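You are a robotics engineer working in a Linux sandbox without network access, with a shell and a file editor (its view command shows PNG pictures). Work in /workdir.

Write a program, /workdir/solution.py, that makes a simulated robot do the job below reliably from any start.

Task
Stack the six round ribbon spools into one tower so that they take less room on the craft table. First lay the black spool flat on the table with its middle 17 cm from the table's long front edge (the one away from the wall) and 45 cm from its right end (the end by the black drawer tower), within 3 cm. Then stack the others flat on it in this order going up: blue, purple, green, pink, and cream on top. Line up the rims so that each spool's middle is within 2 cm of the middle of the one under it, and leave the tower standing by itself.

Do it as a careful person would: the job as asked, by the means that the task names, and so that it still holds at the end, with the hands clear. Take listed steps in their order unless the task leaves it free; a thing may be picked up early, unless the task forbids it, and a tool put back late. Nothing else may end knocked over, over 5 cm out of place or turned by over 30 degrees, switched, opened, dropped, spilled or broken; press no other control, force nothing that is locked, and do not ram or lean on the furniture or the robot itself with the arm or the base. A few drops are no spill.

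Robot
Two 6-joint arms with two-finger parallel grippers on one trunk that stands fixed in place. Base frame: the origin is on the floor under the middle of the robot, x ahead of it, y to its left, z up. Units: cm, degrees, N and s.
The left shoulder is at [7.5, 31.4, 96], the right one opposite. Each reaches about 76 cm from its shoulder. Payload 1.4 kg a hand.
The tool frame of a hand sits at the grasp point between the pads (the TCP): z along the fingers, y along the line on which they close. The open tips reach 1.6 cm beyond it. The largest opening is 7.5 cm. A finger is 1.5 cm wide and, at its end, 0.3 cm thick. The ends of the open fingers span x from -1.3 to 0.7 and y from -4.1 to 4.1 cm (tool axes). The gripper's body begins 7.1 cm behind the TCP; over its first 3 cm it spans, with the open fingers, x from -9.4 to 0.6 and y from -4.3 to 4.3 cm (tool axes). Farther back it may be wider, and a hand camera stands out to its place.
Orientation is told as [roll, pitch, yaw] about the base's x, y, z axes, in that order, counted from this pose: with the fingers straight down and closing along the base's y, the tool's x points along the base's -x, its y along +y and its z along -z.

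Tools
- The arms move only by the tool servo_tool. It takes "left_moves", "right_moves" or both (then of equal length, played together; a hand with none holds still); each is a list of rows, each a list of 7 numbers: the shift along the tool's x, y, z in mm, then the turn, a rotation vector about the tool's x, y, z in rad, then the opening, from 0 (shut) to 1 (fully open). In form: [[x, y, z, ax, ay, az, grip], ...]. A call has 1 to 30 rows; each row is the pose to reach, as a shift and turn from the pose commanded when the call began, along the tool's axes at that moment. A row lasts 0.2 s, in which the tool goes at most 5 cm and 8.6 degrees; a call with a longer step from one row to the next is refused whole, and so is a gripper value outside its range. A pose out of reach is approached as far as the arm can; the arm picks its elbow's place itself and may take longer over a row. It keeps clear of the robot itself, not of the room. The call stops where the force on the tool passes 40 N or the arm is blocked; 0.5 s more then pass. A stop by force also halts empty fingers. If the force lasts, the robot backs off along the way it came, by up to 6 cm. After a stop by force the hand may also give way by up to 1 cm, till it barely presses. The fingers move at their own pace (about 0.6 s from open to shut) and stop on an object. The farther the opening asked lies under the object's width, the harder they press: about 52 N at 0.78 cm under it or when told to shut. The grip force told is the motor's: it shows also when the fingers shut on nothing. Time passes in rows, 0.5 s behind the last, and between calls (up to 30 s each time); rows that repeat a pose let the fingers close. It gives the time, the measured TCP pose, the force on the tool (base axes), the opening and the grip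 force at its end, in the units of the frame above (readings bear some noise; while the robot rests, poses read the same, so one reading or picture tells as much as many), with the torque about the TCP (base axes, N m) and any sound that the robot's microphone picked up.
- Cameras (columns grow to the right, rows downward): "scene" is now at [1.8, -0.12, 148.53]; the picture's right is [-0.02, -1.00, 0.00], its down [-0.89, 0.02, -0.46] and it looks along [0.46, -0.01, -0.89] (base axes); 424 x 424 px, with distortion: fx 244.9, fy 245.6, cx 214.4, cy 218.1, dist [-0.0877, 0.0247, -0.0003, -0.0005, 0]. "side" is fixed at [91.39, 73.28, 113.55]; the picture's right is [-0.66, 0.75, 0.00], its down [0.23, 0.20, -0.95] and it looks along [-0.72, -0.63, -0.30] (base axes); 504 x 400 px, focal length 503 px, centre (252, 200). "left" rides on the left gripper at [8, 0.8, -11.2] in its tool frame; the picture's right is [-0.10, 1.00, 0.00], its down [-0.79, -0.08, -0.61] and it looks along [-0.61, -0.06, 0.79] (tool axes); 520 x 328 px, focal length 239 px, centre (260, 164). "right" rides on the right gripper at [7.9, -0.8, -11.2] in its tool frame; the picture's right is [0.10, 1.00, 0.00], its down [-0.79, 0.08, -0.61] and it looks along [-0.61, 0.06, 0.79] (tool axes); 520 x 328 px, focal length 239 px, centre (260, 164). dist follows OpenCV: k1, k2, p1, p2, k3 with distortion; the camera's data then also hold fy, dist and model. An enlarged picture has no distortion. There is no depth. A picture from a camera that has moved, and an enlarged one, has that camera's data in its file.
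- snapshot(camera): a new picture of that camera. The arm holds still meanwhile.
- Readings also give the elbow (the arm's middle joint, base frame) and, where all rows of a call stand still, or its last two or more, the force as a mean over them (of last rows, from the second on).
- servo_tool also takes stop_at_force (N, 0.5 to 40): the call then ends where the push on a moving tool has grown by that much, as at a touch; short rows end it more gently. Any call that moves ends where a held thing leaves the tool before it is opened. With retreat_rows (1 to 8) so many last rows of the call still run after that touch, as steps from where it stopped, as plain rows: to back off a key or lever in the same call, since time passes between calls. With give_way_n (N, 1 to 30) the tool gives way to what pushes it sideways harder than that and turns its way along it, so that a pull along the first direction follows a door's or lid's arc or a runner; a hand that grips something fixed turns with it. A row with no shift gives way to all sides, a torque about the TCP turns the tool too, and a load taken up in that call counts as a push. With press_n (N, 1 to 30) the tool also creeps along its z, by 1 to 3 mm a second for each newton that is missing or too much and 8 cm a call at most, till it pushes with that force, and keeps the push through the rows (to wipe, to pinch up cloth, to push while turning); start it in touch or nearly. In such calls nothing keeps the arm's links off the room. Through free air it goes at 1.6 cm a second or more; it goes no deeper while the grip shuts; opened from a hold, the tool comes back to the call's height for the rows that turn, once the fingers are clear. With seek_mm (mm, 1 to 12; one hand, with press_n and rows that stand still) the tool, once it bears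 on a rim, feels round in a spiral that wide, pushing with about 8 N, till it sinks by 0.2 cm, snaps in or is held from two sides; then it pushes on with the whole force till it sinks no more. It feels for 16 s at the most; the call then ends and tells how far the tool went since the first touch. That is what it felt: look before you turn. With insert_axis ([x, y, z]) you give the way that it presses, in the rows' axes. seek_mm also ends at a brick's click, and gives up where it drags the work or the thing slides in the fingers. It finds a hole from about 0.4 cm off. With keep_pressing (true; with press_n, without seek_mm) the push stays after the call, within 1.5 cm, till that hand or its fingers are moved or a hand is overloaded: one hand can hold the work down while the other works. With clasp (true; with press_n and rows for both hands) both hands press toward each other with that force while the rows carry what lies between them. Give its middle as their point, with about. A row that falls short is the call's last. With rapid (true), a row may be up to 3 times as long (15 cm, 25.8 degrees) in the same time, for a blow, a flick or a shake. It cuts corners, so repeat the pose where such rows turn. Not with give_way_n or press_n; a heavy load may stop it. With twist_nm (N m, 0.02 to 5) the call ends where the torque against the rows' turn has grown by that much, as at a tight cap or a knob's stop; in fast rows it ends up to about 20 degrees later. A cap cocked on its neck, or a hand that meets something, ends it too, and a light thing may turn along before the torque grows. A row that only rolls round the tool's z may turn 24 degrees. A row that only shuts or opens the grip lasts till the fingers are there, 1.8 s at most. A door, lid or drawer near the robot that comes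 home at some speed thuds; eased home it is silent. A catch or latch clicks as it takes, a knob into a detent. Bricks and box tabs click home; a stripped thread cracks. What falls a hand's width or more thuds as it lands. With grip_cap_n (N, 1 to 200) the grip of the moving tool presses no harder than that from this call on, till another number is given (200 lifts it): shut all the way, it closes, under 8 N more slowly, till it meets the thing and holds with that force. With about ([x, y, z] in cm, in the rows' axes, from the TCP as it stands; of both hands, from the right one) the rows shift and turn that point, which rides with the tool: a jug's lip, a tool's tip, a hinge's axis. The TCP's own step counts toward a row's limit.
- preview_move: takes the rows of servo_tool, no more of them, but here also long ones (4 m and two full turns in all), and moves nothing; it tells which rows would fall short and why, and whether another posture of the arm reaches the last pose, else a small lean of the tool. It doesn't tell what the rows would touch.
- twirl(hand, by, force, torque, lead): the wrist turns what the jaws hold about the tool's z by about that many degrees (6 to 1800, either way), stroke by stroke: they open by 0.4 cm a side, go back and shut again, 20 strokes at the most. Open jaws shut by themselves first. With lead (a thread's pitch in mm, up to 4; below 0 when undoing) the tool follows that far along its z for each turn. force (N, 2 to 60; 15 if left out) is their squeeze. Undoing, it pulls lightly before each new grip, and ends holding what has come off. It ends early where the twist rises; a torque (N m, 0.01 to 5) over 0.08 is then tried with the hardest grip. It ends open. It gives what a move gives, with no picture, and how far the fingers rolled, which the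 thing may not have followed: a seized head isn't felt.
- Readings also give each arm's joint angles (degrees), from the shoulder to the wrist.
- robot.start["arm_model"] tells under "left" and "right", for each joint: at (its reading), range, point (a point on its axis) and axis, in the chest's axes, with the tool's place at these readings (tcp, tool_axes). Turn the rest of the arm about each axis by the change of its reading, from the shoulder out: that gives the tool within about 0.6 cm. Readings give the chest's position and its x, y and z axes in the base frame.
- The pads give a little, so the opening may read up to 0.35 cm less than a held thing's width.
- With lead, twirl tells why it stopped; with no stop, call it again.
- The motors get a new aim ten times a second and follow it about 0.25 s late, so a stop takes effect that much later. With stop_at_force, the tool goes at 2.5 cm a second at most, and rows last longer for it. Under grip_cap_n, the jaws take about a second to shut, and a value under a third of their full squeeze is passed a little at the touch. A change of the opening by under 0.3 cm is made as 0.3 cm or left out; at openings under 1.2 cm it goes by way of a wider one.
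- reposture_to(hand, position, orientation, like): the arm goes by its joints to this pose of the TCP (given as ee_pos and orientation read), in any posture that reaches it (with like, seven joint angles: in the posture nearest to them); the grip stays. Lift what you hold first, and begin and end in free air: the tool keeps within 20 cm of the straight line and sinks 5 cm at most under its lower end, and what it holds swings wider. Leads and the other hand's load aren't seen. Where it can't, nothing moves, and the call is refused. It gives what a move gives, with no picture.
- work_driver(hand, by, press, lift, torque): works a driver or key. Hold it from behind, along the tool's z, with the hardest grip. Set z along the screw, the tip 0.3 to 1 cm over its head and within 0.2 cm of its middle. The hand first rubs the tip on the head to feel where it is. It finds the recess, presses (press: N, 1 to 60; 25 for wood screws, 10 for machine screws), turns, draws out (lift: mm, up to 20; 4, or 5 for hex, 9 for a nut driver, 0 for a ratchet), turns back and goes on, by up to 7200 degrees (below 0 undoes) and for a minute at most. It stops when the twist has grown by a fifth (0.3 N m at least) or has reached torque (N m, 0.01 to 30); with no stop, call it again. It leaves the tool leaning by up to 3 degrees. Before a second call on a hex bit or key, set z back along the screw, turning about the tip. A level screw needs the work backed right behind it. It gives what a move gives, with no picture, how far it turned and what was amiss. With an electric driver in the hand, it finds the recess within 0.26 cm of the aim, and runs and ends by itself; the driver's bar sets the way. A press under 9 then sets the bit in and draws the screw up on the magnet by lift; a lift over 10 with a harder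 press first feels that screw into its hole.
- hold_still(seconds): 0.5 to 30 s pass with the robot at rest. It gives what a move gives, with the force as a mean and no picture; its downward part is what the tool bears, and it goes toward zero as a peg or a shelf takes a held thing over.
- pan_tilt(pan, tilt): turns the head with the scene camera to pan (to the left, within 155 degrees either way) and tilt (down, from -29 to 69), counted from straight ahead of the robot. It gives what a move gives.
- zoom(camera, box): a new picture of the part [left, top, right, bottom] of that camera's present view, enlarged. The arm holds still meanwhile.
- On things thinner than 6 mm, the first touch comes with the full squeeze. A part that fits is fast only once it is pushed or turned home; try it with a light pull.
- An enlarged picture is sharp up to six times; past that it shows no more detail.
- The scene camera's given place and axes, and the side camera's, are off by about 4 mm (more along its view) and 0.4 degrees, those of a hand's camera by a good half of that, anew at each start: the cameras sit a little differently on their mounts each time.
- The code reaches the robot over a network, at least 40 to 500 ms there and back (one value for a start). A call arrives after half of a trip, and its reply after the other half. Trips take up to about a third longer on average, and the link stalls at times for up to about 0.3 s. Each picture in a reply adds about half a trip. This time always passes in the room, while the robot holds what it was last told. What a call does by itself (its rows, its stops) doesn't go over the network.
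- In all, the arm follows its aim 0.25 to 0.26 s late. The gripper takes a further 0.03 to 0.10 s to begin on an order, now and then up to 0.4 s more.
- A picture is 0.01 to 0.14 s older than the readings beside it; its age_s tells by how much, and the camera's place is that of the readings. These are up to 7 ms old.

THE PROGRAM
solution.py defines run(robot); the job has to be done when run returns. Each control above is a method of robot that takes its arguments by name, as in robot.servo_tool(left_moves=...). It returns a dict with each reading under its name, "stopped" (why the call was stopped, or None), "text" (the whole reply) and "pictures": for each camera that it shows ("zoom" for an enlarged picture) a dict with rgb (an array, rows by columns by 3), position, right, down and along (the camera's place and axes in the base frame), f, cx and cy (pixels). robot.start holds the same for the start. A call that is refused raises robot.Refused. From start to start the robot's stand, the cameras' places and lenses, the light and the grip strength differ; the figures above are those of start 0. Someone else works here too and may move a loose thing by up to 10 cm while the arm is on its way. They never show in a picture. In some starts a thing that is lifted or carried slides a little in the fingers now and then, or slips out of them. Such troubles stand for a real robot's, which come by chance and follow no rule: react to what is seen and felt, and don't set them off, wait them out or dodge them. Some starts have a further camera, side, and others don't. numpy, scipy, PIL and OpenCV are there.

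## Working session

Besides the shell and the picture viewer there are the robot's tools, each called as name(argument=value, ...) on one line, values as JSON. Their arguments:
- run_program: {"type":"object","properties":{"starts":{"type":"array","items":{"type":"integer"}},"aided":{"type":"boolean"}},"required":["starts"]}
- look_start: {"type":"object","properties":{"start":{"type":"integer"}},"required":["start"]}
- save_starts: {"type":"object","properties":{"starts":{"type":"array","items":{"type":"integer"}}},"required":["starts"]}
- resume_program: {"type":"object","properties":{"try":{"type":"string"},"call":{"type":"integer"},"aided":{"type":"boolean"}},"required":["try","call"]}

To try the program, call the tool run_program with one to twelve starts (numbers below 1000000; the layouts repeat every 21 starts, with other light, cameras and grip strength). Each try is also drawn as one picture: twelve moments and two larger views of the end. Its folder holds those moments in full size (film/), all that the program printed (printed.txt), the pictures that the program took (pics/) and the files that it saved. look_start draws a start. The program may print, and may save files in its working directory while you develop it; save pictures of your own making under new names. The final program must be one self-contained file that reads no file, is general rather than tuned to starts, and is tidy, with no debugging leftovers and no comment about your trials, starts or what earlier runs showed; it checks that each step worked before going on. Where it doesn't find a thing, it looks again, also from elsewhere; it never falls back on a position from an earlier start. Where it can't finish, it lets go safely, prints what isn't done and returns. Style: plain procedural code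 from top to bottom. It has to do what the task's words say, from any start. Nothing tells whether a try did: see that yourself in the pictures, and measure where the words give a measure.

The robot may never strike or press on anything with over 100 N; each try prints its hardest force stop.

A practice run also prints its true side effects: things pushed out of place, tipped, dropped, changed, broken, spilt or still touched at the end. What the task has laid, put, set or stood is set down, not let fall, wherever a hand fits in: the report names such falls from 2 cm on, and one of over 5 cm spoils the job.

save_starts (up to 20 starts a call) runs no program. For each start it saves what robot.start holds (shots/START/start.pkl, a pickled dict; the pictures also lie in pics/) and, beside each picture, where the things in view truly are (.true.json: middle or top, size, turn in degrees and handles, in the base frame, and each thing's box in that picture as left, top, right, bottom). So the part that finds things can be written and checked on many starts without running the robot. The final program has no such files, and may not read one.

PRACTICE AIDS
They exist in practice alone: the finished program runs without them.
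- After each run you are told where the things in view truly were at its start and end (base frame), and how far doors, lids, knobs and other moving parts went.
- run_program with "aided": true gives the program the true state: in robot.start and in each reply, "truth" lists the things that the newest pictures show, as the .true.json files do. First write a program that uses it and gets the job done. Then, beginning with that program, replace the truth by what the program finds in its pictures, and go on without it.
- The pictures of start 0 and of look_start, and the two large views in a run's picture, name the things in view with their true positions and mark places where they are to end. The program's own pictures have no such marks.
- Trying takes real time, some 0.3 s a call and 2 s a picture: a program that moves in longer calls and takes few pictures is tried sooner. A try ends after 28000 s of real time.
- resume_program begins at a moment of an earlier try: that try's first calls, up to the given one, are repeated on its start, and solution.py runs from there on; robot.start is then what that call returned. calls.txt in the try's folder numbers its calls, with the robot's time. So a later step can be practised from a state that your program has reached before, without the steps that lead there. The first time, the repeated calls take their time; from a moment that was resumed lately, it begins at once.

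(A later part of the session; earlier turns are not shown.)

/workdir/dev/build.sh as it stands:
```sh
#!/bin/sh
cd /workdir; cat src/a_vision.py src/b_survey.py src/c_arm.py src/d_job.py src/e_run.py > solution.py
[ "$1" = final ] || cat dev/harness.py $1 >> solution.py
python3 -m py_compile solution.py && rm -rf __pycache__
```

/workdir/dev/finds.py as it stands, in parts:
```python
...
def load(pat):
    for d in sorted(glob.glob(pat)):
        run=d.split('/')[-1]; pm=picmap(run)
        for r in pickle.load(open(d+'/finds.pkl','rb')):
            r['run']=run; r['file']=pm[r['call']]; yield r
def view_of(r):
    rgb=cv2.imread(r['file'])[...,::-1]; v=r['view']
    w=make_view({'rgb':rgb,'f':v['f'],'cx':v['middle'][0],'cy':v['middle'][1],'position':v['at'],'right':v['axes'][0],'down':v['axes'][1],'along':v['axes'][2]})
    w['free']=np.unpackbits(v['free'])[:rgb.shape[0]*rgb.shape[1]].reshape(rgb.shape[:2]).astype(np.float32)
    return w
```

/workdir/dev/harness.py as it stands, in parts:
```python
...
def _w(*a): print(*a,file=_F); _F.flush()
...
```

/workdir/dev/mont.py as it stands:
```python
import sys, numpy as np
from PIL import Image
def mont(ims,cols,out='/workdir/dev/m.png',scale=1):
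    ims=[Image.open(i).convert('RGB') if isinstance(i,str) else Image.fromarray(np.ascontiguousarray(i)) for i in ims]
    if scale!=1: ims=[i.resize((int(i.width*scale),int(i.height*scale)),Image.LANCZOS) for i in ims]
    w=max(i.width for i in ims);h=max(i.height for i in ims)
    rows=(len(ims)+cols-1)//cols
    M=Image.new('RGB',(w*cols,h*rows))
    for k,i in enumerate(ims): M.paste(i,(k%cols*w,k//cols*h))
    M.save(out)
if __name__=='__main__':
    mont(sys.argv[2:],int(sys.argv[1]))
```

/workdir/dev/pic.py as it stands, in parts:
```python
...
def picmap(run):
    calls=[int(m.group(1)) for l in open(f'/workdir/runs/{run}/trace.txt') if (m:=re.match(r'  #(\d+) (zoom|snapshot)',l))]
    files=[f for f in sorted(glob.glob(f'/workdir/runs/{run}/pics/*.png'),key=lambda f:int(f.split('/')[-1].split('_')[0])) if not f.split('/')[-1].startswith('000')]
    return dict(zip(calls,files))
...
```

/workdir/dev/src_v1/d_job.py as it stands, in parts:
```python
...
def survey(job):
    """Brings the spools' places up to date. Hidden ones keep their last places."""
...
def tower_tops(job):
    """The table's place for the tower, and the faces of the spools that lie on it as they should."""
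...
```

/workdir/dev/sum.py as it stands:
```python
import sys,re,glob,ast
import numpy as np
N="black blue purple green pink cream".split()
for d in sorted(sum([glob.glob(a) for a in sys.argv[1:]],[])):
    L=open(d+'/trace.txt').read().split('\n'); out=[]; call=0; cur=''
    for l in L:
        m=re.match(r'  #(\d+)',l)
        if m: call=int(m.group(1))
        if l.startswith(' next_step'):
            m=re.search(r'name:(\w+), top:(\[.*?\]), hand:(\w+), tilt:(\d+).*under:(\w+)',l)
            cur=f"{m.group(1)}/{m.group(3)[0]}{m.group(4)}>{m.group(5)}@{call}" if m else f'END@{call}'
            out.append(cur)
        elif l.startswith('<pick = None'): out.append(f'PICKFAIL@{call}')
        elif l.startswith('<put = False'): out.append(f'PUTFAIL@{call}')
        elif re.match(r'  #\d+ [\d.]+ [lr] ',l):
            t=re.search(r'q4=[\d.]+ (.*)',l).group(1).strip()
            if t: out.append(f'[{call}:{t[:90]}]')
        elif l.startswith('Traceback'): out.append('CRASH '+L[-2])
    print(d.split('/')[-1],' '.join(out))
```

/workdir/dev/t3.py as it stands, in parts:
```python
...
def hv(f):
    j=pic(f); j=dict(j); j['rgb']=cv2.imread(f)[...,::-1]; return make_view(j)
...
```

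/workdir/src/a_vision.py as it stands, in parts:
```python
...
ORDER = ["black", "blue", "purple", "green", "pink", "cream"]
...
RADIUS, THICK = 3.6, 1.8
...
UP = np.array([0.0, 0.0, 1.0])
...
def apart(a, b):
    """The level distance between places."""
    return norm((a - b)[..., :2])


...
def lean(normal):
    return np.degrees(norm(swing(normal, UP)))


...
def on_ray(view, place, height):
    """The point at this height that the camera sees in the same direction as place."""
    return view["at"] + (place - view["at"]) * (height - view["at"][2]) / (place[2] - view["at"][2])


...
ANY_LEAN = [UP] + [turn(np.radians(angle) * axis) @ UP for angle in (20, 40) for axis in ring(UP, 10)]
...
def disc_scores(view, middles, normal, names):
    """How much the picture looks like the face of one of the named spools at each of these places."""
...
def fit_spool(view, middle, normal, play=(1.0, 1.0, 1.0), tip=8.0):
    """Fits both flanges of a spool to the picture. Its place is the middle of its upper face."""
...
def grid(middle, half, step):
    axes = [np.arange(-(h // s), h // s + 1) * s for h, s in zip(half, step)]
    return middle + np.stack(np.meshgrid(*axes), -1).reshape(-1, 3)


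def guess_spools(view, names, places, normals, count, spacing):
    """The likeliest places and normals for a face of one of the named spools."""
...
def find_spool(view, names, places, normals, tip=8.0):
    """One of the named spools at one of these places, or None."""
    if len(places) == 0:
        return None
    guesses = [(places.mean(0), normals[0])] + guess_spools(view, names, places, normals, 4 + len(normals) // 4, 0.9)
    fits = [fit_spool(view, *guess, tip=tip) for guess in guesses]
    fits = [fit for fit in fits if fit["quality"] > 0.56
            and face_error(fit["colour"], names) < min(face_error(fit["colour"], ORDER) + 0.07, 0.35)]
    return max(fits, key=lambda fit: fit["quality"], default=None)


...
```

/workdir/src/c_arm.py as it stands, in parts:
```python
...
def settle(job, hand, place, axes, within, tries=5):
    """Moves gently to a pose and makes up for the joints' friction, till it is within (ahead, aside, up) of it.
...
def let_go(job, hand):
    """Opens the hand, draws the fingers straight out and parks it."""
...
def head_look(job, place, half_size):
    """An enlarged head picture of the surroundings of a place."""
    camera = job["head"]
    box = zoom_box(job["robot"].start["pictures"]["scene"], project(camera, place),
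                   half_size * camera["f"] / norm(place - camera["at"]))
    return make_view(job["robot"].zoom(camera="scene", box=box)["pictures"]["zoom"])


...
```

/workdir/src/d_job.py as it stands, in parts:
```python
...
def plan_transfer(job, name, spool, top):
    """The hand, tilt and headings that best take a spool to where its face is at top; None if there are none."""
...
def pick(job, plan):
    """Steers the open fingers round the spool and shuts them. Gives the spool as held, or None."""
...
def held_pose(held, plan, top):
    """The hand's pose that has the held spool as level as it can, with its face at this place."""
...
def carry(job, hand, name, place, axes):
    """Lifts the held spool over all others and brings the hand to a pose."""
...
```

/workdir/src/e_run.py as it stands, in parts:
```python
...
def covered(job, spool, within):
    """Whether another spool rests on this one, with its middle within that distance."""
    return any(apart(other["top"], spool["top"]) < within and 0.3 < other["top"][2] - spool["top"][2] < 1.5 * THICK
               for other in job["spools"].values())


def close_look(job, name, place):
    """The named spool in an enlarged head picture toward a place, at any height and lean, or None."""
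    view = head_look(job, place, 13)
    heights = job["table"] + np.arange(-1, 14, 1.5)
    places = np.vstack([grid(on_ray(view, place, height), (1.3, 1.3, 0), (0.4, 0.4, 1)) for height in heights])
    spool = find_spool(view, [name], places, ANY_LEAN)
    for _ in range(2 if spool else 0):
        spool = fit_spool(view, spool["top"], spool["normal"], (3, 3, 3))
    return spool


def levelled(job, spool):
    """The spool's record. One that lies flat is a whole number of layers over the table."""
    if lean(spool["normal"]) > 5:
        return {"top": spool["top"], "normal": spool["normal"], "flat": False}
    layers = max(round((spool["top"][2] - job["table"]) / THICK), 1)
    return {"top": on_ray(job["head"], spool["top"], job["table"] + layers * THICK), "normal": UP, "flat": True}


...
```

```bash
cd /workdir; python3 dev/sum.py 'runs/011*' | cut -c1-900; grep -n -A22 "name:green" runs/011_start21/trace.txt | head -70 | cut -c1-330
```

```text
011_start18 green/l24>None@13 PICKFAIL@15 black/l24>None@19 blue/l28>black@42 purple/l24>blue@68 green/r32>purple@93 pink/l24>green@116 cream/l24>pink@141
011_start19 black/l24>None@12 blue/l32>black@36 purple/l24>blue@63 green/r36>purple@86 pink/l24>green@110 cream/l24>pink@135
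011_start20 black/l24>None@12 blue/l32>black@37 purple/l24>blue@61 green/r32>purple@84 pink/l24>green@106 cream/l24>pink@132
011_start21 green/l24>None@13 PICKFAIL@15 green/l24>None@19 PICKFAIL@21 green/l24>None@25 PICKFAIL@27 [28:["left hand out of reach, approached as far as the arm can: row 2 (row 2: the arm would me] green/l24>None@31 PICKFAIL@33 [34:["left hand out of reach, approached as far as the arm can: row 4 (row 4: the arm would me] green/l24>None@37 PICKFAIL@39 green/l28>None@43 PICKFAIL@45 green/l24>None@49 PICKFAIL@51 green/l24>None@55 PICKFAIL@57 [58:["left hand out of reach, approached as far as the arm can: row 4 (row 4: the arm would me] green/l24>None@61 PICKFAIL@63 [64:["left hand out of reach, approached as far as the arm can: row 2 (row 2: the arm would me] green/l24>None@67 PICKFAIL@69 green/l24>None@73 PICKFAIL@75 [76:["left hand out of reach, approached as far as the arm can: row 4 (row 4: the arm would me] green/l24>None@79 PICKFAIL@81 green/l24>None@85 PICKFAIL@87 [88:["left hand ou
011_start22 black/l24>None@12 blue/l24>black@40 purple/l24>blue@65 green/r28>purple@87 pink/l24>green@112 cream/l24>pink@137
011_start8 black/l24>None@12 blue/l32>black@37 purple/l24>blue@62 green/r32>purple@84 pink/l24>green@107 cream/l24>pink@134
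39: plan_aside() = {name:green, top:[50.34 36.41 75.93], hand:left, tilt:24, pick_yaw:-33.98, put_yaw:8.23, cost:6.91, under:None}
40: next_step() = {name:green, top:[50.34 36.41 75.93], hand:left, tilt:24, pick_yaw:-33.98, put_yaw:8.23, cost:6.91, under:None}
41:>pick({name:green, top:[50.34 36.41 75.93], hand:left, tilt:24, pick_yaw:-33.98, put_yaw:8.23, cost:6.91, under:None})
42-  #14 18.3 l n=22 last=[ 29.76 -46.28  12.49] g=1.0 pos=[34.96, -6.86, 80.83] ori=[3.8, -45.8, -35.9] F=[-0.4, 0.2, 2.5] w=7.5 gf=0.1 q4=116.6  
43-  #15 zoom {'camera': 'left', 'box': [100, 0, 420, 202]}
44-     truth [([52.0, 24.0, 75.9], 0), ([52.0, 0.0, 75.9], 0), ([39.0, 12.0, 75.9], 0), ([43.0, -12.0, 75.9], 0), ([41.0, 0.0, 75.9], 0), ([41.0, 24.0, 75.9], 0)]
45- fit_mount() = ([ 0.19  0.21 -0.16], 0.75)
46- sight_spool() = None
47-<pick = None
48-  #16 20.1 l n=5 last=[-0. -0. -4.] g=1.0 pos=[32.43, -5.34, 82.73] ori=[4.2, -44.9, -36.6] F=[2.6, -3.6, -2.6] w=7.5 gf=0.0 q4=121.7  
49-  #17 24.0 l n=17 last=[ 11.44  41.69 -32.82] g=1.0 pos=[28.38, 46.1, 100.06] ori=[-0.3, -15.2, 35.4] F=[-4.5, -3.6, -3.4] w=7.5 gf=0.1 q4=102.6  
50->survey()
51-  #18 zoom {'camera': 'scene', 'box': [84, 97, 336, 349]}
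52-     truth [([52.0, 24.0, 75.9], 0), ([52.0, 0.0, 75.9], 0), ([39.0, 12.0, 75.9], 0), ([43.0, -12.0, 75.9], 0), ([41.0, 0.0, 75.9], 0), ([41.0, 24.0, 75.9], 0)]
53- find_flat_spools() = {blue:<top [51.76  0.19 76.14] lean 1.1 q 0.91>, pink:<top [40.84  0.16 76.1 ] lean 0.4 q 0.91>, purple:<top [38.83 12.15 75.94] lean 2.4 q 0.91>, cream:<top [40.89 24.2  75.89] lean 0.7 q 0.89>, green:<top [ 42.84 -11.82  76.05] lean 1.6 q 0.86>, black:<top [51.75 24.14 76.02] lean 0.5 q 0.81>}
54-  #19 zoom {'camera': 'scene', 'box': [207, 195, 275, 263]}
55-     truth [([52.0, 24.0, 75.9], 0), ([52.0, 0.0, 75.9], 0), ([39.0, 12.0, 75.9], 0), ([43.0, -12.0, 75.9], 0), ([41.0, 0.0, 75.9], 0), ([41.0, 24.0, 75.9], 0)]
56- close_look() = <top [ 42.15 -11.6   76.59] lean 20.6 q 0.71>
57-<survey None {green:<top [ 42.15 -11.6   76.59] lean 20.6>, black:<top [51.91 24.22 75.93] lean 0.0>, blue:<top [51.96  0.18 75.93] lean 0.0>, purple:<top [38.94 12.2  75.93] lean 0.0>, pink:<top [40.96  0.18 75.93] lean 0.0>, cream:<top [40.89 24.19 75.93] lean 0.0>} 74.1308063542999
58: plan_aside() = {name:green, top:[50.34 36.41 75.93], hand:left, tilt:24, pick_yaw:-34.01, put_yaw:8.23, cost:6.75, under:None}
59: next_step() = {name:green, top:[50.34 36.41 75.93], hand:left, tilt:24, pick_yaw:-34.01, put_yaw:8.23, cost:6.75, under:None}
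60:>pick({name:green, top:[50.34 36.41 75.93], hand:left, tilt:24, pick_yaw:-34.01, put_yaw:8.23, cost:6.75, under:None})
61-  #20 31.9 l n=23 last=[ 29.75 -46.67  11.96] g=1.0 pos=[34.73, -6.84, 81.62] ori=[3.5, -44.8, -35.8] F=[0.8, -0.5, 3.5] w=7.5 gf=0.1 q4=115.7  
62-  #21 zoom {'camera': 'left', 'box': [100, 0, 420, 202]}
63-     truth [([52.0, 24.0, 75.9], 0), ([52.0, 0.0, 75.9], 0), ([39.0, 12.0, 75.9], 0), ([43.0, -12.0, 75.9], 0), ([41.0, 0.0, 75.9], 0), ([41.0, 24.0, 75.9], 0)]
64- fit_mount() = ([ 0.2   0.2  -0.22], 0.83)
65- sight_spool() = None
66-<pick = None
67-  #22 33.6 l n=5 last=[-0. -0. -4.] g=1.0 pos=[32.39, -5.42, 83.64] ori=[4.1, -44.2, -36.8] F=[2.1, -2.9, -1.9] w=7.5 gf=0.0 q4=120.3  
68-  #23 37.4 l n=16 last=[ 12.62  41.55 -32.21] g=1.0 pos=[28.37, 46.05, 100.13] ori=[0.0, -15.1, 35.4] F=[-3.6, -3.2, -3.4] w=7.5 gf=0.0 q4=102.4  
69->survey()
70-  #24 zoom {'camera': 'scene', 'box': [84, 97, 336, 349]}
71-     truth [([52.0, 24.0, 75.9], 0), ([52.0, 0.0, 75.9], 0), ([39.0, 12.0, 75.9], 0), ([43.0, -12.0, 75.9], 0), ([41.0, 0.0, 75.9], 0), ([41.0, 24.0, 75.9], 0)]
72- find_flat_spools() = {purple:<top [38.83 12.16 75.93] lean 2.5 q 0.93>, blue:<top [51.76  0.21 76.14] lean 0.9 q 0.92>, pink:<top [40.83  0.2  76.09] lean 0.5 q 0.92>, cream:<top [40.88 24.21 75.89] lean 0.6 q 0.90>, green:<top [ 42.83 -11.81  76.04] lean 1.8 q 0.88>, black:<top [51.74 24.16 76.01] lean 0.5 q 0.84>}
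73-  #25 zoom {'camera': 'scene', 'box': [207, 195, 275, 263]}
74-     truth [([52.0, 24.0, 75.9], 0), ([52.0, 0.0, 75.9], 0), ([39.0, 12.0, 75.9], 0), ([43.0, -12.0, 75.9], 0), ([41.0, 0.0, 75.9], 0), ([41.0, 24.0, 75.9], 0)]
75- close_look() = <top [ 42.22 -11.63  76.48] lean 21.7 q 0.71>
76-<survey None {green:<top [ 42.22 -11.63  76.48] lean 21.7>, black:<top [51.91 24.22 75.93] lean 0.0>, blue:<top [51.96  0.18 75.93] lean 0.0>, purple:<top [38.94 12.2  75.93] lean 0.0>, pink:<top [40.96  0.18 75.93] lean 0.0>, cream:<top [40.89 24.19 75.93] lean 0.0>} 74.1308063542999
77: plan_aside() = {name:green, top:[50.34 36.41 75.93], hand:left, tilt:24, pick_yaw:-3.98, put_yaw:8.23, cost:8.56, under:None}
78: next_step() = {name:green, top:[50.34 36.41 75.93], hand:left, tilt:24, pick_yaw:-3.98, put_yaw:8.23, cost:8.56, under:None}
79:>pick({name:green, top:[50.34 36.41 75.93], hand:left, tilt:24, pick_yaw:-3.98, put_yaw:8.23, cost:8.56, under:None})
80-  #26 45.4 l n=24 last=[ 33.1  -49.2   11.24] g=1.0 pos=[33.34, -10.87, 81.49] ori=[-3.0, -45.5, -2.1] F=[0.3, -0.2, 1.9] w=7.5 gf=0.0 q4=95.8  
81-  #27 zoom {'camera': 'left', 'box': [100, 0, 420, 202]}
82-     truth [([52.0, 24.0, 75.9], 0), ([52.0, 0.0, 75.9], 0), ([39.0, 12.0, 75.9], 0), ([43.0, -12.0, 75.9], 0), ([41.0, 0.0, 75.9], 0), ([41.0, 24.0, 75.9], 0)]
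83- fit_mount() = ([ 0.2   0.2  -0.22], 0.79)
84- sight_spool() = None
85-<pick = None
86-  #28 46.5 l n=4 last=[ 0.  0. -4.] g=1.0 pos=[32.47, -10.63, 81.18] ori=[-1.5, -45.1, -3.4] F=[2.5, -4.7, -1.4] w=7.5 gf=0.0 q4=96.4  ["left hand out of reach, approached as far as the arm can: row 2 (row 2: the arm would meet the robot's body; short by 0.8 cm and 0.0 degrees)"]
87-  #29 50.6 l n=18 last=[ -8.52  55.83 -19.59] g=1.0 pos=[28.33, 45.89, 100.15] ori=[-0.3, -15.2, 35.7] F=[-2.6, -4.3, -3.8] w=7.5 gf=0.1 q4=102.8  
88->survey()
89-  #30 zoom {'camera': 'scene', 'box': [84, 97, 336, 349]}
90-     truth [([52.0, 24.0, 75.9], 0), ([52.0, 0.0, 75.9], 0), ([39.0, 12.0, 75.9], 0), ([43.0, -12.0, 75.9], 0), ([41.0, 0.0, 75.9], 0), ([41.0, 24.0, 75.9], 0)]
91- find_flat_spools() = {purple:<top [38.83 12.16 75.94] lean 2.2 q 0.94>, blue:<top [51.77  0.22 76.14] lean 0.8 q 0.92>, pink:<top [40.83  0.19 76.09] lean 0.3 q 0.90>, cream:<top [40.88 24.21 75.89] lean 0.7 q 0.88>, green:<top [ 42.83 -11.81  76.04] lean 1.6 q 0.87>, black:<top [51.74 24.15 76.02] lean 0.5 q 0.79>}
92-  #31 zoom {'camera': 'scene', 'box': [207, 195, 275, 263]}
93-     truth [([52.0, 24.0, 75.9], 0), ([52.0, 0.0, 75.9], 0), ([39.0, 12.0, 75.9], 0), ([43.0, -12.0, 75.9], 0), ([41.0, 0.0, 75.9], 0), ([41.0, 24.0, 75.9], 0)]
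94- close_look() = <top [ 42.15 -11.6   76.58] lean 20.4 q 0.75>
95-<survey None {green:<top [ 42.15 -11.6   76.58] lean 20.4>, black:<top [51.91 24.22 75.93] lean 0.0>, blue:<top [51.96  0.18 75.93] lean 0.0>, purple:<top [38.94 12.2  75.93] lean 0.0>, pink:<top [40.96  0.18 75.93] lean 0.0>, cream:<top [40.89 24.19 75.93] lean 0.0>} 74.1308063542999
96: plan_aside() = {name:green, top:[50.34 36.41 75.93], hand:left, tilt:24, pick_yaw:-19.01, put_yaw:8.23, cost:6.79, under:None}
97: next_step() = {name:green, top:[50.34 36.41 75.93], hand:left, tilt:24, pick_yaw:-19.01, put_yaw:8.23, cost:6.79, under:None}
98:>pick({name:green, top:[50.34 36.41 75.93], hand:left, tilt:24, pick_yaw:-19.01, put_yaw:8.23, cost:6.79, under:None})
99-  #32 58.3 l n=23 last=[ 31.36 -47.26  11.6 ] g=1.0 pos=[33.83, -8.45, 81.99] ori=[-4.5, -44.8, -16.3] F=[-0.4, -0.3, 2.5] w=7.5 gf=0.1 q4=110.9  
100-  #33 zoom {'camera': 'left', 'box': [100, 0, 420, 202]}
101-     truth [([52.0, 24.0, 75.9], 0), ([52.0, 0.0, 75.9], 0), ([39.0, 12.0, 75.9], 0), ([43.0, -12.0, 75.9], 0), ([41.0, 0.0, 75.9], 0), ([41.0, 24.0, 75.9], 0)]
102- fit_mount() = ([ 0.21  0.19 -0.27], 0.94)
103- sight_spool() = None
104-<pick = None
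105-  #34 59.8 l n=4 last=[ 0.  0. -4.] g=1.0 pos=[31.58, -7.47, 83.46] ori=[-3.5, -44.1, -17.5] F=[2.0, -3.7, -1.9] w=7.5 gf=0.1 q4=114.3  ["left hand out of reach, approached as far as the arm can: row 4 (row 4: the arm would meet the robot's body; short by 0.4 cm and 0.0 degrees)"]
106-  #35 63.8 l n=16 last=[  1.8   48.61 -27.8 ] g=1.0 pos=[28.62, 46.01, 100.3] ori=[0.0, -15.3, 35.1] F=[-3.9, -3.4, -3.3] w=7.5 gf=0.0 q4=101.8  
107->survey()
108-  #36 zoom {'camera': 'scene', 'box': [84, 97, 336, 349]}
```

```bash
cd /workdir; cat dev/finds.py dev/pic.py; python3 dev/pic.py 4 011_start21:19,25 011_start18:10,18 010_start8:43; grep -n "close_look" runs/011_start18/trace.txt runs/011_start21/trace.txt | head -24
```

```text
import sys,glob,pickle,re
import numpy as np, cv2
sys.path.insert(0,'/workdir/dev')
from pic import picmap
exec(open('/workdir/src/a_vision.py').read(),globals())
np.set_printoptions(precision=2, suppress=True, linewidth=200)
def load(pat):
    for d in sorted(glob.glob(pat)):
        run=d.split('/')[-1]; pm=picmap(run)
        for r in pickle.load(open(d+'/finds.pkl','rb')):
            r['run']=run; r['file']=pm[r['call']]; yield r
def view_of(r):
    rgb=cv2.imread(r['file'])[...,::-1]; v=r['view']
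    w=make_view({'rgb':rgb,'f':v['f'],'cx':v['middle'][0],'cy':v['middle'][1],'position':v['at'],'right':v['axes'][0],'down':v['axes'][1],'along':v['axes'][2]})
    w['free']=np.unpackbits(v['free'])[:rgb.shape[0]*rgb.shape[1]].reshape(rgb.shape[:2]).astype(np.float32)
    return w
import sys,re,glob
sys.path.insert(0,'/workdir/dev')
def picmap(run):
    calls=[int(m.group(1)) for l in open(f'/workdir/runs/{run}/trace.txt') if (m:=re.match(r'  #(\d+) (zoom|snapshot)',l))]
    files=[f for f in sorted(glob.glob(f'/workdir/runs/{run}/pics/*.png'),key=lambda f:int(f.split('/')[-1].split('_')[0])) if not f.split('/')[-1].startswith('000')]
    return dict(zip(calls,files))
if __name__=='__main__':
    import subprocess
    fs=[]
    for a in sys.argv[2:]:
        r,cs=a.split(':'); m=picmap(r); fs+=[m[int(c)] for c in cs.split(',')]
    subprocess.run(['python3','/workdir/dev/mont.py',sys.argv[1],*fs])
runs/011_start18/trace.txt:13: close_look() = <top [40.8  19.52 76.14] lean 0.5 q 0.99>
runs/011_start18/trace.txt:16: close_look() = <top [51.75 -4.59 76.14] lean 0.2 q 0.99>
runs/011_start18/trace.txt:19: close_look() = <top [40.76 -4.56 76.12] lean 0.2 q 1.00>
runs/011_start18/trace.txt:22: close_look() = <top [38.73  7.47 76.21] lean 0.3 q 0.99>
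runs/011_start18/trace.txt:25: close_look() = <top [51.86 19.53 76.09] lean 0.1 q 0.97>
runs/011_start18/trace.txt:28: close_look() = <top [ 42.08 -16.3   76.46] lean 21.2 q 0.62>
runs/011_start18/trace.txt:37: close_look() = <top [ 41.72 -16.2   77.06] lean 18.2 q 0.66>
runs/011_start18/trace.txt:56: close_look() = <top [ 42.71 -16.6   76.16] lean 0.3 q 0.97>
runs/011_start18/trace.txt:118: close_look() = <top [49.22  7.01 76.11] lean 0.6 q 0.95>
runs/011_start18/trace.txt:183: close_look() = <top [49.25  7.19 77.94] lean 0.3 q 0.94>
runs/011_start18/trace.txt:247: close_look() = <top [49.29  7.43 79.8 ] lean 0.4 q 0.95>
runs/011_start18/trace.txt:309: close_look() = <top [49.3   7.65 81.67] lean 0.3 q 0.94>
runs/011_start18/trace.txt:371: close_look() = <top [49.46  7.89 83.46] lean 0.4 q 0.93>
runs/011_start18/trace.txt:430: close_look() = <top [49.44  7.71 85.16] lean 0.7 q 0.99>
runs/011_start21/trace.txt:13: close_look() = <top [51.9   0.17 76.02] lean 0.1 q 0.99>
runs/011_start21/trace.txt:16: close_look() = <top [41.   24.26 75.73] lean 0.6 q 0.98>
runs/011_start21/trace.txt:19: close_look() = <top [40.92  0.18 76.02] lean 0.5 q 0.99>
runs/011_start21/trace.txt:22: close_look() = <top [38.99 12.22 75.84] lean 0.3 q 0.99>
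runs/011_start21/trace.txt:25: close_look() = <top [ 42.17 -11.59  76.54] lean 21.0 q 0.69>
runs/011_start21/trace.txt:28: close_look() = <top [52.19 24.36 75.52] lean 0.2 q 0.93>
runs/011_start21/trace.txt:37: close_look() = <top [ 42.19 -11.6   76.51] lean 21.6 q 0.71>
runs/011_start21/trace.txt:56: close_look() = <top [ 42.15 -11.6   76.59] lean 20.6 q 0.71>
runs/011_start21/trace.txt:75: close_look() = <top [ 42.22 -11.63  76.48] lean 21.7 q 0.71>
runs/011_start21/trace.txt:94: close_look() = <top [ 42.15 -11.6   76.58] lean 20.4 q 0.75>
```

View /workdir/dev/m.png

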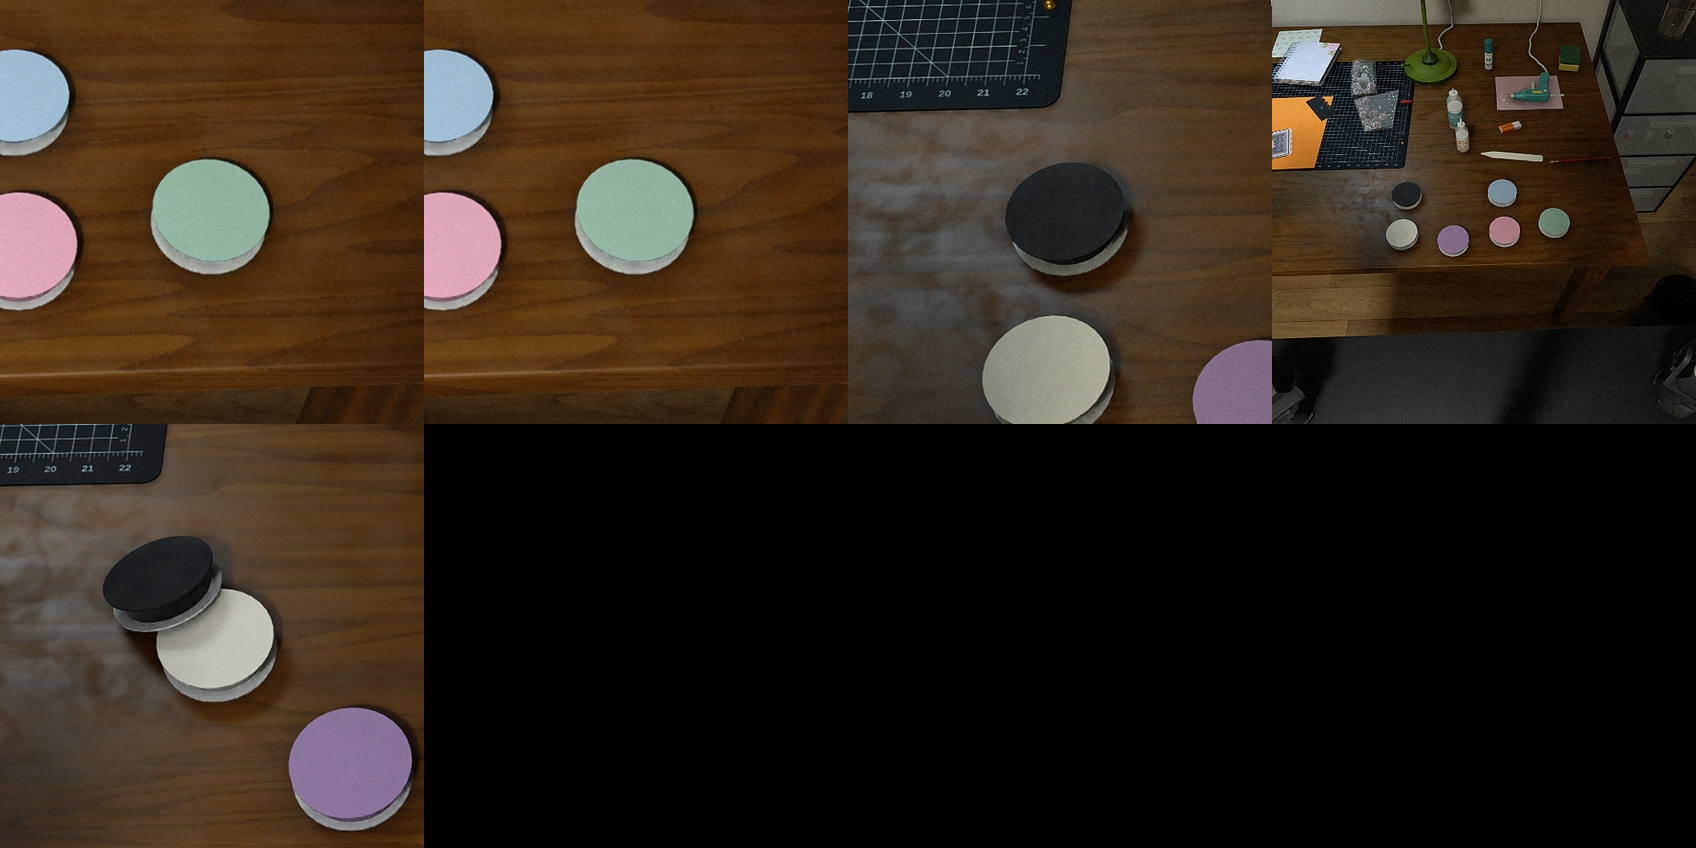

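```bash
cd /workdir; python3 - <<'E'
p='src/a_vision.py'; s=open(p).read()
s=s.replace('''    guesses = [(places.mean(0), normals[0])] + guess_spools(view, names, places, normals, 4 + len(normals) // 4, 0.9)
''','''    guesses = [(places.mean(0), normals[0])] + guess_spools(view, names, places, normals[:1], 4, 0.9)
    guesses += [guess for normal in normals[1:] for guess in guess_spools(view, names, places, [normal], 1, 0.9)]
''')
s=s.replace('''    """One of the named spools at one of these places, or None."""
    if len''','''    """One of the named spools at one of these places, or None. The first normal is the likeliest."""
    if len''')
open(p,'w').write(s)
E
cat dev/t3.py
cat > dev/t5.py <<'E'
from finds import *
import time
exec(open('/workdir/src/b_survey.py').read(),globals())
def cl(view,name,places):
    spool=find_spool(view,[name],places,ANY_LEAN)
    for _ in range(2 if spool else 0): spool=fit_spool(view,spool['top'],spool['normal'],(3,3,3))
    return spool
n=0
for r in load('/workdir/runs/011*'):
    names,places,normals=r['args'][:3]
    if len(normals)>1 and len(places)==490:
        if 'start21' in r['run'] and r['call']>60: continue
        t=time.time(); s=cl(view_of(r),names[0],places); n+=1
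        if not s or lean(s['normal'])>1.5 or s['quality']<0.88: print(r['run'],r['call'],names,s and (s['top'],lean(s['normal']),s['quality']),time.time()-t)
print(n,time.time()-t)
E
cd dev; python3 t5.py
```

```text
import sys,json,glob,re,time; sys.path.insert(0,'/workdir/dev')
from finds import *
exec(open('/workdir/src/a_vision.py').read()+open('/workdir/src/b_survey.py').read())
from mont import mont
def pic(f):
    j=json.load(open(f[:-3]+'json')); return j
def hv(f):
    j=pic(f); j=dict(j); j['rgb']=cv2.imread(f)[...,::-1]; return make_view(j)
if __name__=='__main__':
    ims=[]
    for run in ['010_start18','010_start8','010_start12','010_start13','009_start6','009_start2']:
        pm=picmap(run); f=pm[5]; v=hv(f)
        sp=find_flat_spools(v,75); g,ax=find_goal(v,75,sp); S=find_bare_spots(v,g,ax)
        im=cv2.resize(cv2.imread(f),None,fx=1.5,fy=1.5)
        for p in project(v,S): cv2.circle(im,tuple((p*1.5).astype(int)),2,(0,255,0),-1)
        print(run,len(sp),g,len(S)); fn=f'/tmp/b{len(ims)}.png'; cv2.imwrite(fn,im[150:480]); ims.append(fn)
    import subprocess; subprocess.run(['python3','/workdir/dev/mont.py','3',*ims])
011_start18 11 ['green'] (array([ 42.08, -16.3 ,  76.46]), np.float64(21.160631001120446), np.float64(0.6206797779115856)) 0.4004392623901367
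011_start18 13 ['green'] (array([ 40.46, -15.69,  79.39]), np.float64(9.262184423561425), np.float64(0.584444998072929)) 0.40706801414489746
011_start19 86 ['purple'] (array([50.26,  7.57, 81.05]), np.float64(0.7378570420510124), np.float64(0.8674069359188988)) 0.39990735054016113
011_start19 135 ['pink'] (array([50.15,  7.99, 84.72]), np.float64(0.7212335280695897), np.float64(0.8658916655040922)) 0.40852904319763184
011_start20 9 ['green'] (array([ 42.43, -16.82,  77.6 ]), np.float64(19.510630803144256), np.float64(0.5929126058306012)) 0.3997485637664795
011_start20 84 ['purple'] (array([49.9 ,  7.12, 80.65]), np.float64(0.510675433764504), np.float64(0.8542499360584077)) 0.4076499938964844
011_start21 8 ['pink'] (array([41.42,  0.17, 74.8 ]), np.float64(8.130127345267827), np.float64(0.6632653061224489)) 0.4037210941314697
011_start21 10 ['green'] (array([ 42.17, -11.59,  76.54]), np.float64(21.01914116225913), np.float64(0.6921296296296297)) 0.398435115814209
011_start21 13 ['green'] (array([ 42.17, -11.59,  76.53]), np.float64(21.174565882278813), np.float64(0.6655092592592593)) 0.4071321487426758
011_start21 19 ['green'] (array([ 42.15, -11.6 ,  76.59]), np.float64(20.624348658944633), np.float64(0.7054398148148149)) 0.4163362979888916
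011_start21 25 ['green'] (array([ 42.19, -11.61,  76.52]), np.float64(20.795148984249035), np.float64(0.71875)) 0.4177439212799072
011_start21 31 ['green'] (array([ 42.2, -11.6,  76.5]), np.float64(21.142560079627255), np.float64(0.7054398148148149)) 0.42055487632751465
011_start21 55 ['green'] (array([ 42.19, -11.6 ,  76.5 ]), np.float64(20.576157713438608), np.float64(0.7320601851851851)) 0.4134492874145508
011_start22 40 ['black'] (array([45.47,  6.84, 76.47]), np.float64(2.0026842480692153), np.float64(0.883495145631068)) 0.3952929973602295
011_start8 10 ['green'] (array([ 42.45, -16.99,  76.26]), np.float64(21.95104098871731), np.float64(0.6901041666666667)) 0.40598130226135254
77 0.4004852771759033
```

```bash
cd /workdir/dev; cat > t6.py <<'E'
from finds import *
for r in load('/workdir/runs/011_start21'):
    names,places,normals=r['args'][:3]
    if r['call'] in(8,19) and len(normals)>1:
        v=view_of(r); print(r['call'],places.mean(0),v['f'])
        for g in [(places.mean(0),UP)]+guess_spools(v,names,places,[UP],6,0.9):
            f=fit_spool(v,*g); f2=fit_spool(v,f['top'],f['normal'],(3,3,3)); f3=fit_spool(v,*g,(3,3,3))
            print(g[0],disc_scores(v,g[0][None],UP,names),*[f"| {f['top']} {lean(f['normal']):.1f} q {f['quality']:.2f}" for f in(f,f2,f3)])
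        sc=disc_scores(v,places,UP,names).reshape(10,49); print(sc.max(1))
E
python3 t6.py
```

```text
8 [38.41  0.15 80.75] 1320.0
[38.41  0.15 80.75] [0.97] | [38.58  0.35 80.63] 4.4 q 0.48 | [40.76  0.17 76.33] 0.5 q 0.99 | [40.78  0.17 76.29] 0.5 q 0.99
[38.02  0.14 81.5 ] [0.96] | [37.72  0.12 81.34] 3.3 q 0.46 | [38.23  0.13 80.34] 5.6 q 0.53 | [40.74  0.17 76.36] 0.5 q 0.99
[41.98  0.19 74.  ] [0.96] | [41.71  0.23 74.44] 2.7 q 0.66 | [40.96  0.18 75.92] 0.6 q 0.99 | [40.96  0.18 75.93] 0.6 q 0.99
[38.81  0.15 80.  ] [0.96] | [38.94  0.32 79.92] 4.1 q 0.47 | [40.78  0.17 76.29] 0.4 q 0.99 | [40.8   0.17 76.24] 0.4 q 0.99
[39.6   0.16 78.5 ] [0.96] | [39.83  0.2  78.17] 3.8 q 0.51 | [40.84  0.17 76.18] 0.3 q 0.99 | [40.85  0.17 76.15] 0.4 q 0.99
[41.18  0.18 75.5 ] [0.96] | [41.    0.18 75.85] 0.7 q 0.99 | [40.92  0.18 76.01] 0.5 q 0.99 | [40.93  0.18 75.99] 0.5 q 0.99
[40.39  0.17 77.  ] [0.96] | [40.72  0.17 76.41] 0.7 q 0.99 | [40.9   0.18 76.05] 0.5 q 0.99 | [40.89  0.18 76.07] 0.4 q 0.99
[0.96 0.96 0.96 0.96 0.96 0.96 0.9  0.7  0.41 0.29]
19 [ 40.71 -11.21  79.88] 1352.8
[ 40.71 -11.21  79.88] [0.91] | [ 40.4  -11.09  79.84] 7.2 q 0.55 | [ 40.85 -11.22  79.  ] 9.6 q 0.59 | [ 40.38 -11.09  79.87] 7.1 q 0.54
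[ 39.47 -10.85  82.13] [0.93] | [ 39.26 -10.71  81.96] 3.3 q 0.43 | [ 39.57 -10.85  81.35] 4.4 q 0.44 | [ 39.39 -10.76  81.7 ] 3.7 q 0.48
[ 40.3  -11.09  80.63] [0.93] | [ 40.03 -10.98  80.53] 5.7 q 0.47 | [ 40.5  -11.13  79.64] 8.0 q 0.54 | [ 40.28 -11.05  80.07] 6.7 q 0.52
[ 41.13 -11.33  79.13] [0.9] | [ 40.76 -11.2   79.18] 8.8 q 0.58 | [ 41.   -11.27  78.72] 10.4 q 0.61 | [ 42.88 -11.8   76.18] 0.7 q 0.98
[ 41.96 -11.57  77.63] [0.88] | [ 42.36 -11.65  77.17] 2.6 q 0.78 | [ 42.92 -11.81  76.11] 0.6 q 0.98 | [ 42.91 -11.81  76.12] 0.6 q 0.98
[ 43.62 -12.04  74.63] [0.87] | [ 43.38 -11.93  75.24] 1.3 q 0.90 | [ 42.99 -11.83  75.97] 0.4 q 0.98 | [ 42.99 -11.83  75.96] 0.4 q 0.98
[ 42.79 -11.8   76.13] [0.87] | [ 42.94 -11.81  76.08] 0.5 q 0.98 | [ 42.96 -11.82  76.03] 0.5 q 0.98 | [ 42.96 -11.82  76.04] 0.4 q 0.98
[0.86 0.87 0.87 0.88 0.9  0.93 0.93 0.81 0.5  0.41]
```

```bash
cd /workdir; python3 - <<'E'
p='src/e_run.py'; s=open(p).read()
a=s.index('def close_look'); b=s.index('def levelled')
s=s[:a]+'''def close_look(job, name, place):
    """The named spool in an enlarged head picture toward a place, at any height and lean, or None."""
    view = head_look(job, place, 13)
    best = None
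    for normals in ([UP], ANY_LEAN[1:]):
        for height in job["table"] + THICK * np.arange(len(ORDER) + 1):
            places = grid(on_ray(view, place, height), (1.3, 1.3, 0), (0.3, 0.3, 1))
            spool = find_spool(view, [name], places, normals)
            if spool and (not best or spool["quality"] > best["quality"]):
                best = spool
        if best and best["quality"] > 0.8:
            break
    for _ in range(2 if best else 0):
        best = fit_spool(view, best["top"], best["normal"], (3, 3, 3))
    return best


'''+s[b:]
open(p,'w').write(s)
E
cat > dev/t5.py <<'E'
from finds import *
from t3 import hv
import time
exec(open('/workdir/src/b_survey.py').read()+open('/workdir/src/e_run.py').read(),globals())
def cl(view,name,place,table=75):
    globals()['head_look']=lambda *a:view
    return close_look({'table':table},name,place)
if __name__=='__main__':
  n=0
  for r in load('/workdir/runs/011*'):
    names,places,normals=r['args'][:3]
    if len(normals)>1 and len(places)==490:
        if 'start21' in r['run'] and r['call']>60: continue
        t=time.time(); s=cl(view_of(r),names[0],places.mean(0)); n+=1
        if not s or lean(s['normal'])>1.5 or s['quality']<0.88: print(r['run'],r['call'],names,s and (s['top'],lean(s['normal']),s['quality']),time.time()-t)
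  print(n,time.time()-t)
  pm=picmap('010_start8'); v=hv(pm[43])
  for name,px in (('black',(158,150)),('cream',(215,215))):
    d=np.r_[(np.array(px)-v['middle'])/v['f'],1]@v['axes']; t=time.time()
    s=cl(v,name,v['at']+d*80); print(name,s and (s['top'],s['normal'],lean(s['normal']),s['quality']),time.time()-t)
E
cd dev; python3 t5.py; grep -A1 "#43 " ../runs/010_start8/trace.txt
```

```text
011_start19 86 ['purple'] (array([50.26,  7.57, 81.05]), np.float64(0.7711344248404794), np.float64(0.8674979073660715)) 0.47644829750061035
011_start19 135 ['pink'] (array([50.15,  7.99, 84.71]), np.float64(0.7214765036986743), np.float64(0.8658306303478422)) 0.4926798343658447
011_start20 84 ['purple'] (array([49.89,  7.12, 80.66]), np.float64(0.5093455026970674), np.float64(0.8542281377883184)) 0.47475433349609375
011_start22 40 ['black'] (array([45.47,  6.84, 76.47]), np.float64(2.045172260827848), np.float64(0.8737864077669902)) 0.4065701961517334
77 0.47376275062561035
black (array([52.38, 19.08, 77.15]), array([0.28, 0.22, 0.93]), np.float64(20.935634747303347), np.float64(0.9166666666666666)) 2.088132858276367
cream (array([48.11, 15.34, 76.08]), array([-0.02, -0.01,  1.  ]), np.float64(1.1616058350466274), np.float64(0.8401776857865162)) 0.4712867736816406
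  #43 zoom {'camera': 'scene', 'box': [139, 186, 204, 251]}
     truth [([51.7, 19.1, 77.1], 21), ([52.0, -5.0, 75.9], 0), ([39.0, 7.0, 75.9], 0), ([43.0, -17.0, 75.9], 0), ([41.0, -5.0, 75.9], 0), ([47.8, 15.6, 75.9], 0)]
```

```bash
cd /workdir; cat > dev/fuzz.py <<'E'

# ======== practice fuzzer ========
import os as _os
_rng=np.random.default_rng(int.from_bytes(_os.urandom(4),'little'))
_left=[3]
_ns=next_step
_KINDS=['near_goal','touch','lean','drop','offtower','lean_tower','near_goal','touch']
def _sab(job):
    tops=tower_tops(job); count=len(tops)-1
    loose=[n for n in ORDER[count:] if n in job['spools'] and not covered(job,job['spools'][n],7)]
    for _ in range(30):
        kind=_rng.choice(_KINDS); a=_rng.uniform(0,2*np.pi); d=np.array([np.cos(a),np.sin(a),0])
        if not loose: return False
        name=str(_rng.choice(loose)); others=[n for n in job['spools'] if n!=name]; base=job['table']+THICK
        lo=[n for n in others if n in loose]
        if kind=='near_goal': top=np.r_[(job['goal']+d*(_rng.uniform(7.6,9) if count else _rng.uniform(0,8)))[:2],base+0.2]; over=[]
        elif kind=='touch' and lo: o=str(_rng.choice(lo)); top=job['spools'][o]['top']+d*7.9+0.2*UP; over=[]
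        elif kind=='lean' and lo: o=str(_rng.choice(lo)); top=job['spools'][o]['top']+d*_rng.uniform(2,6.5)+(THICK+0.4)*UP; over=[o]
        elif kind=='drop': top=np.r_[(job['goal']+d*_rng.uniform(9,16))[:2],base+_rng.uniform(4,10)]; over=[]
        elif kind=='offtower' and count: name=ORDER[count]; top=tops[-1]+d*_rng.uniform(1.5,3)+(THICK+0.3)*UP; over=ORDER[:count]
        elif kind=='lean_tower' and count: name=ORDER[count]; top=tops[-1]+d*_rng.uniform(3.8,6.5)+(THICK+1.5)*UP; over=ORDER[:count]
        else: continue
        if name not in loose or not -11<top[0]-job['goal'][0]<8: continue
        if any(apart(top,job['spools'][n]['top'])<7.5 for n in job['spools'] if n not in over and n!=name): continue
        plan=plan_transfer(job,name,job['spools'][name],top)
        if not plan: continue
        _w('SABOTAGE',kind,name,top,_N[0]); hand=plan['hand']
        held=pick(job,plan)
        if held:
            pose=held_pose(held,plan,top+np.clip(held['top']-job['spools'][name]['top'],-2,2))
            if carry(job,hand,name,pose[0]+2*UP,pose[1]): settle(job,hand,*pose,(0.3,0.3,0.3),tries=3)
        let_go(job,hand)
        job['spools'][name]={'top':tops[-1]+THICK*UP,'normal':UP,'flat':False} if 'tower' in kind else job['spools'][name]
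        _w('SABOTAGED',_N[0])
        return True
    return False
def next_step(job):
    while _left[0] and _rng.random()<0.45 and _sab(job):
        _left[0]-=1; survey(job)
        if len(tower_tops(job))>6: return None
        break
    return _ns(job)
E
python3 - <<'E'
p='/workdir/dev/sum.py'; s=open(p).read()
s=s.replace("        elif l.startswith('<pick = None')","        elif l.startswith('SABOTAGE '): out.append('**'+':'.join(l.split()[1:3])+f'@{call}')\n        elif l.startswith('>search_by_hand'): out.append(f'HAND@{call}')\n        elif l.startswith('<pick = None')")
s=s.replace("t[:90]","t[:60]")
open(p,'w').write(s)
E
dev/build.sh dev/fuzz.py
```

```text
(no output)
```

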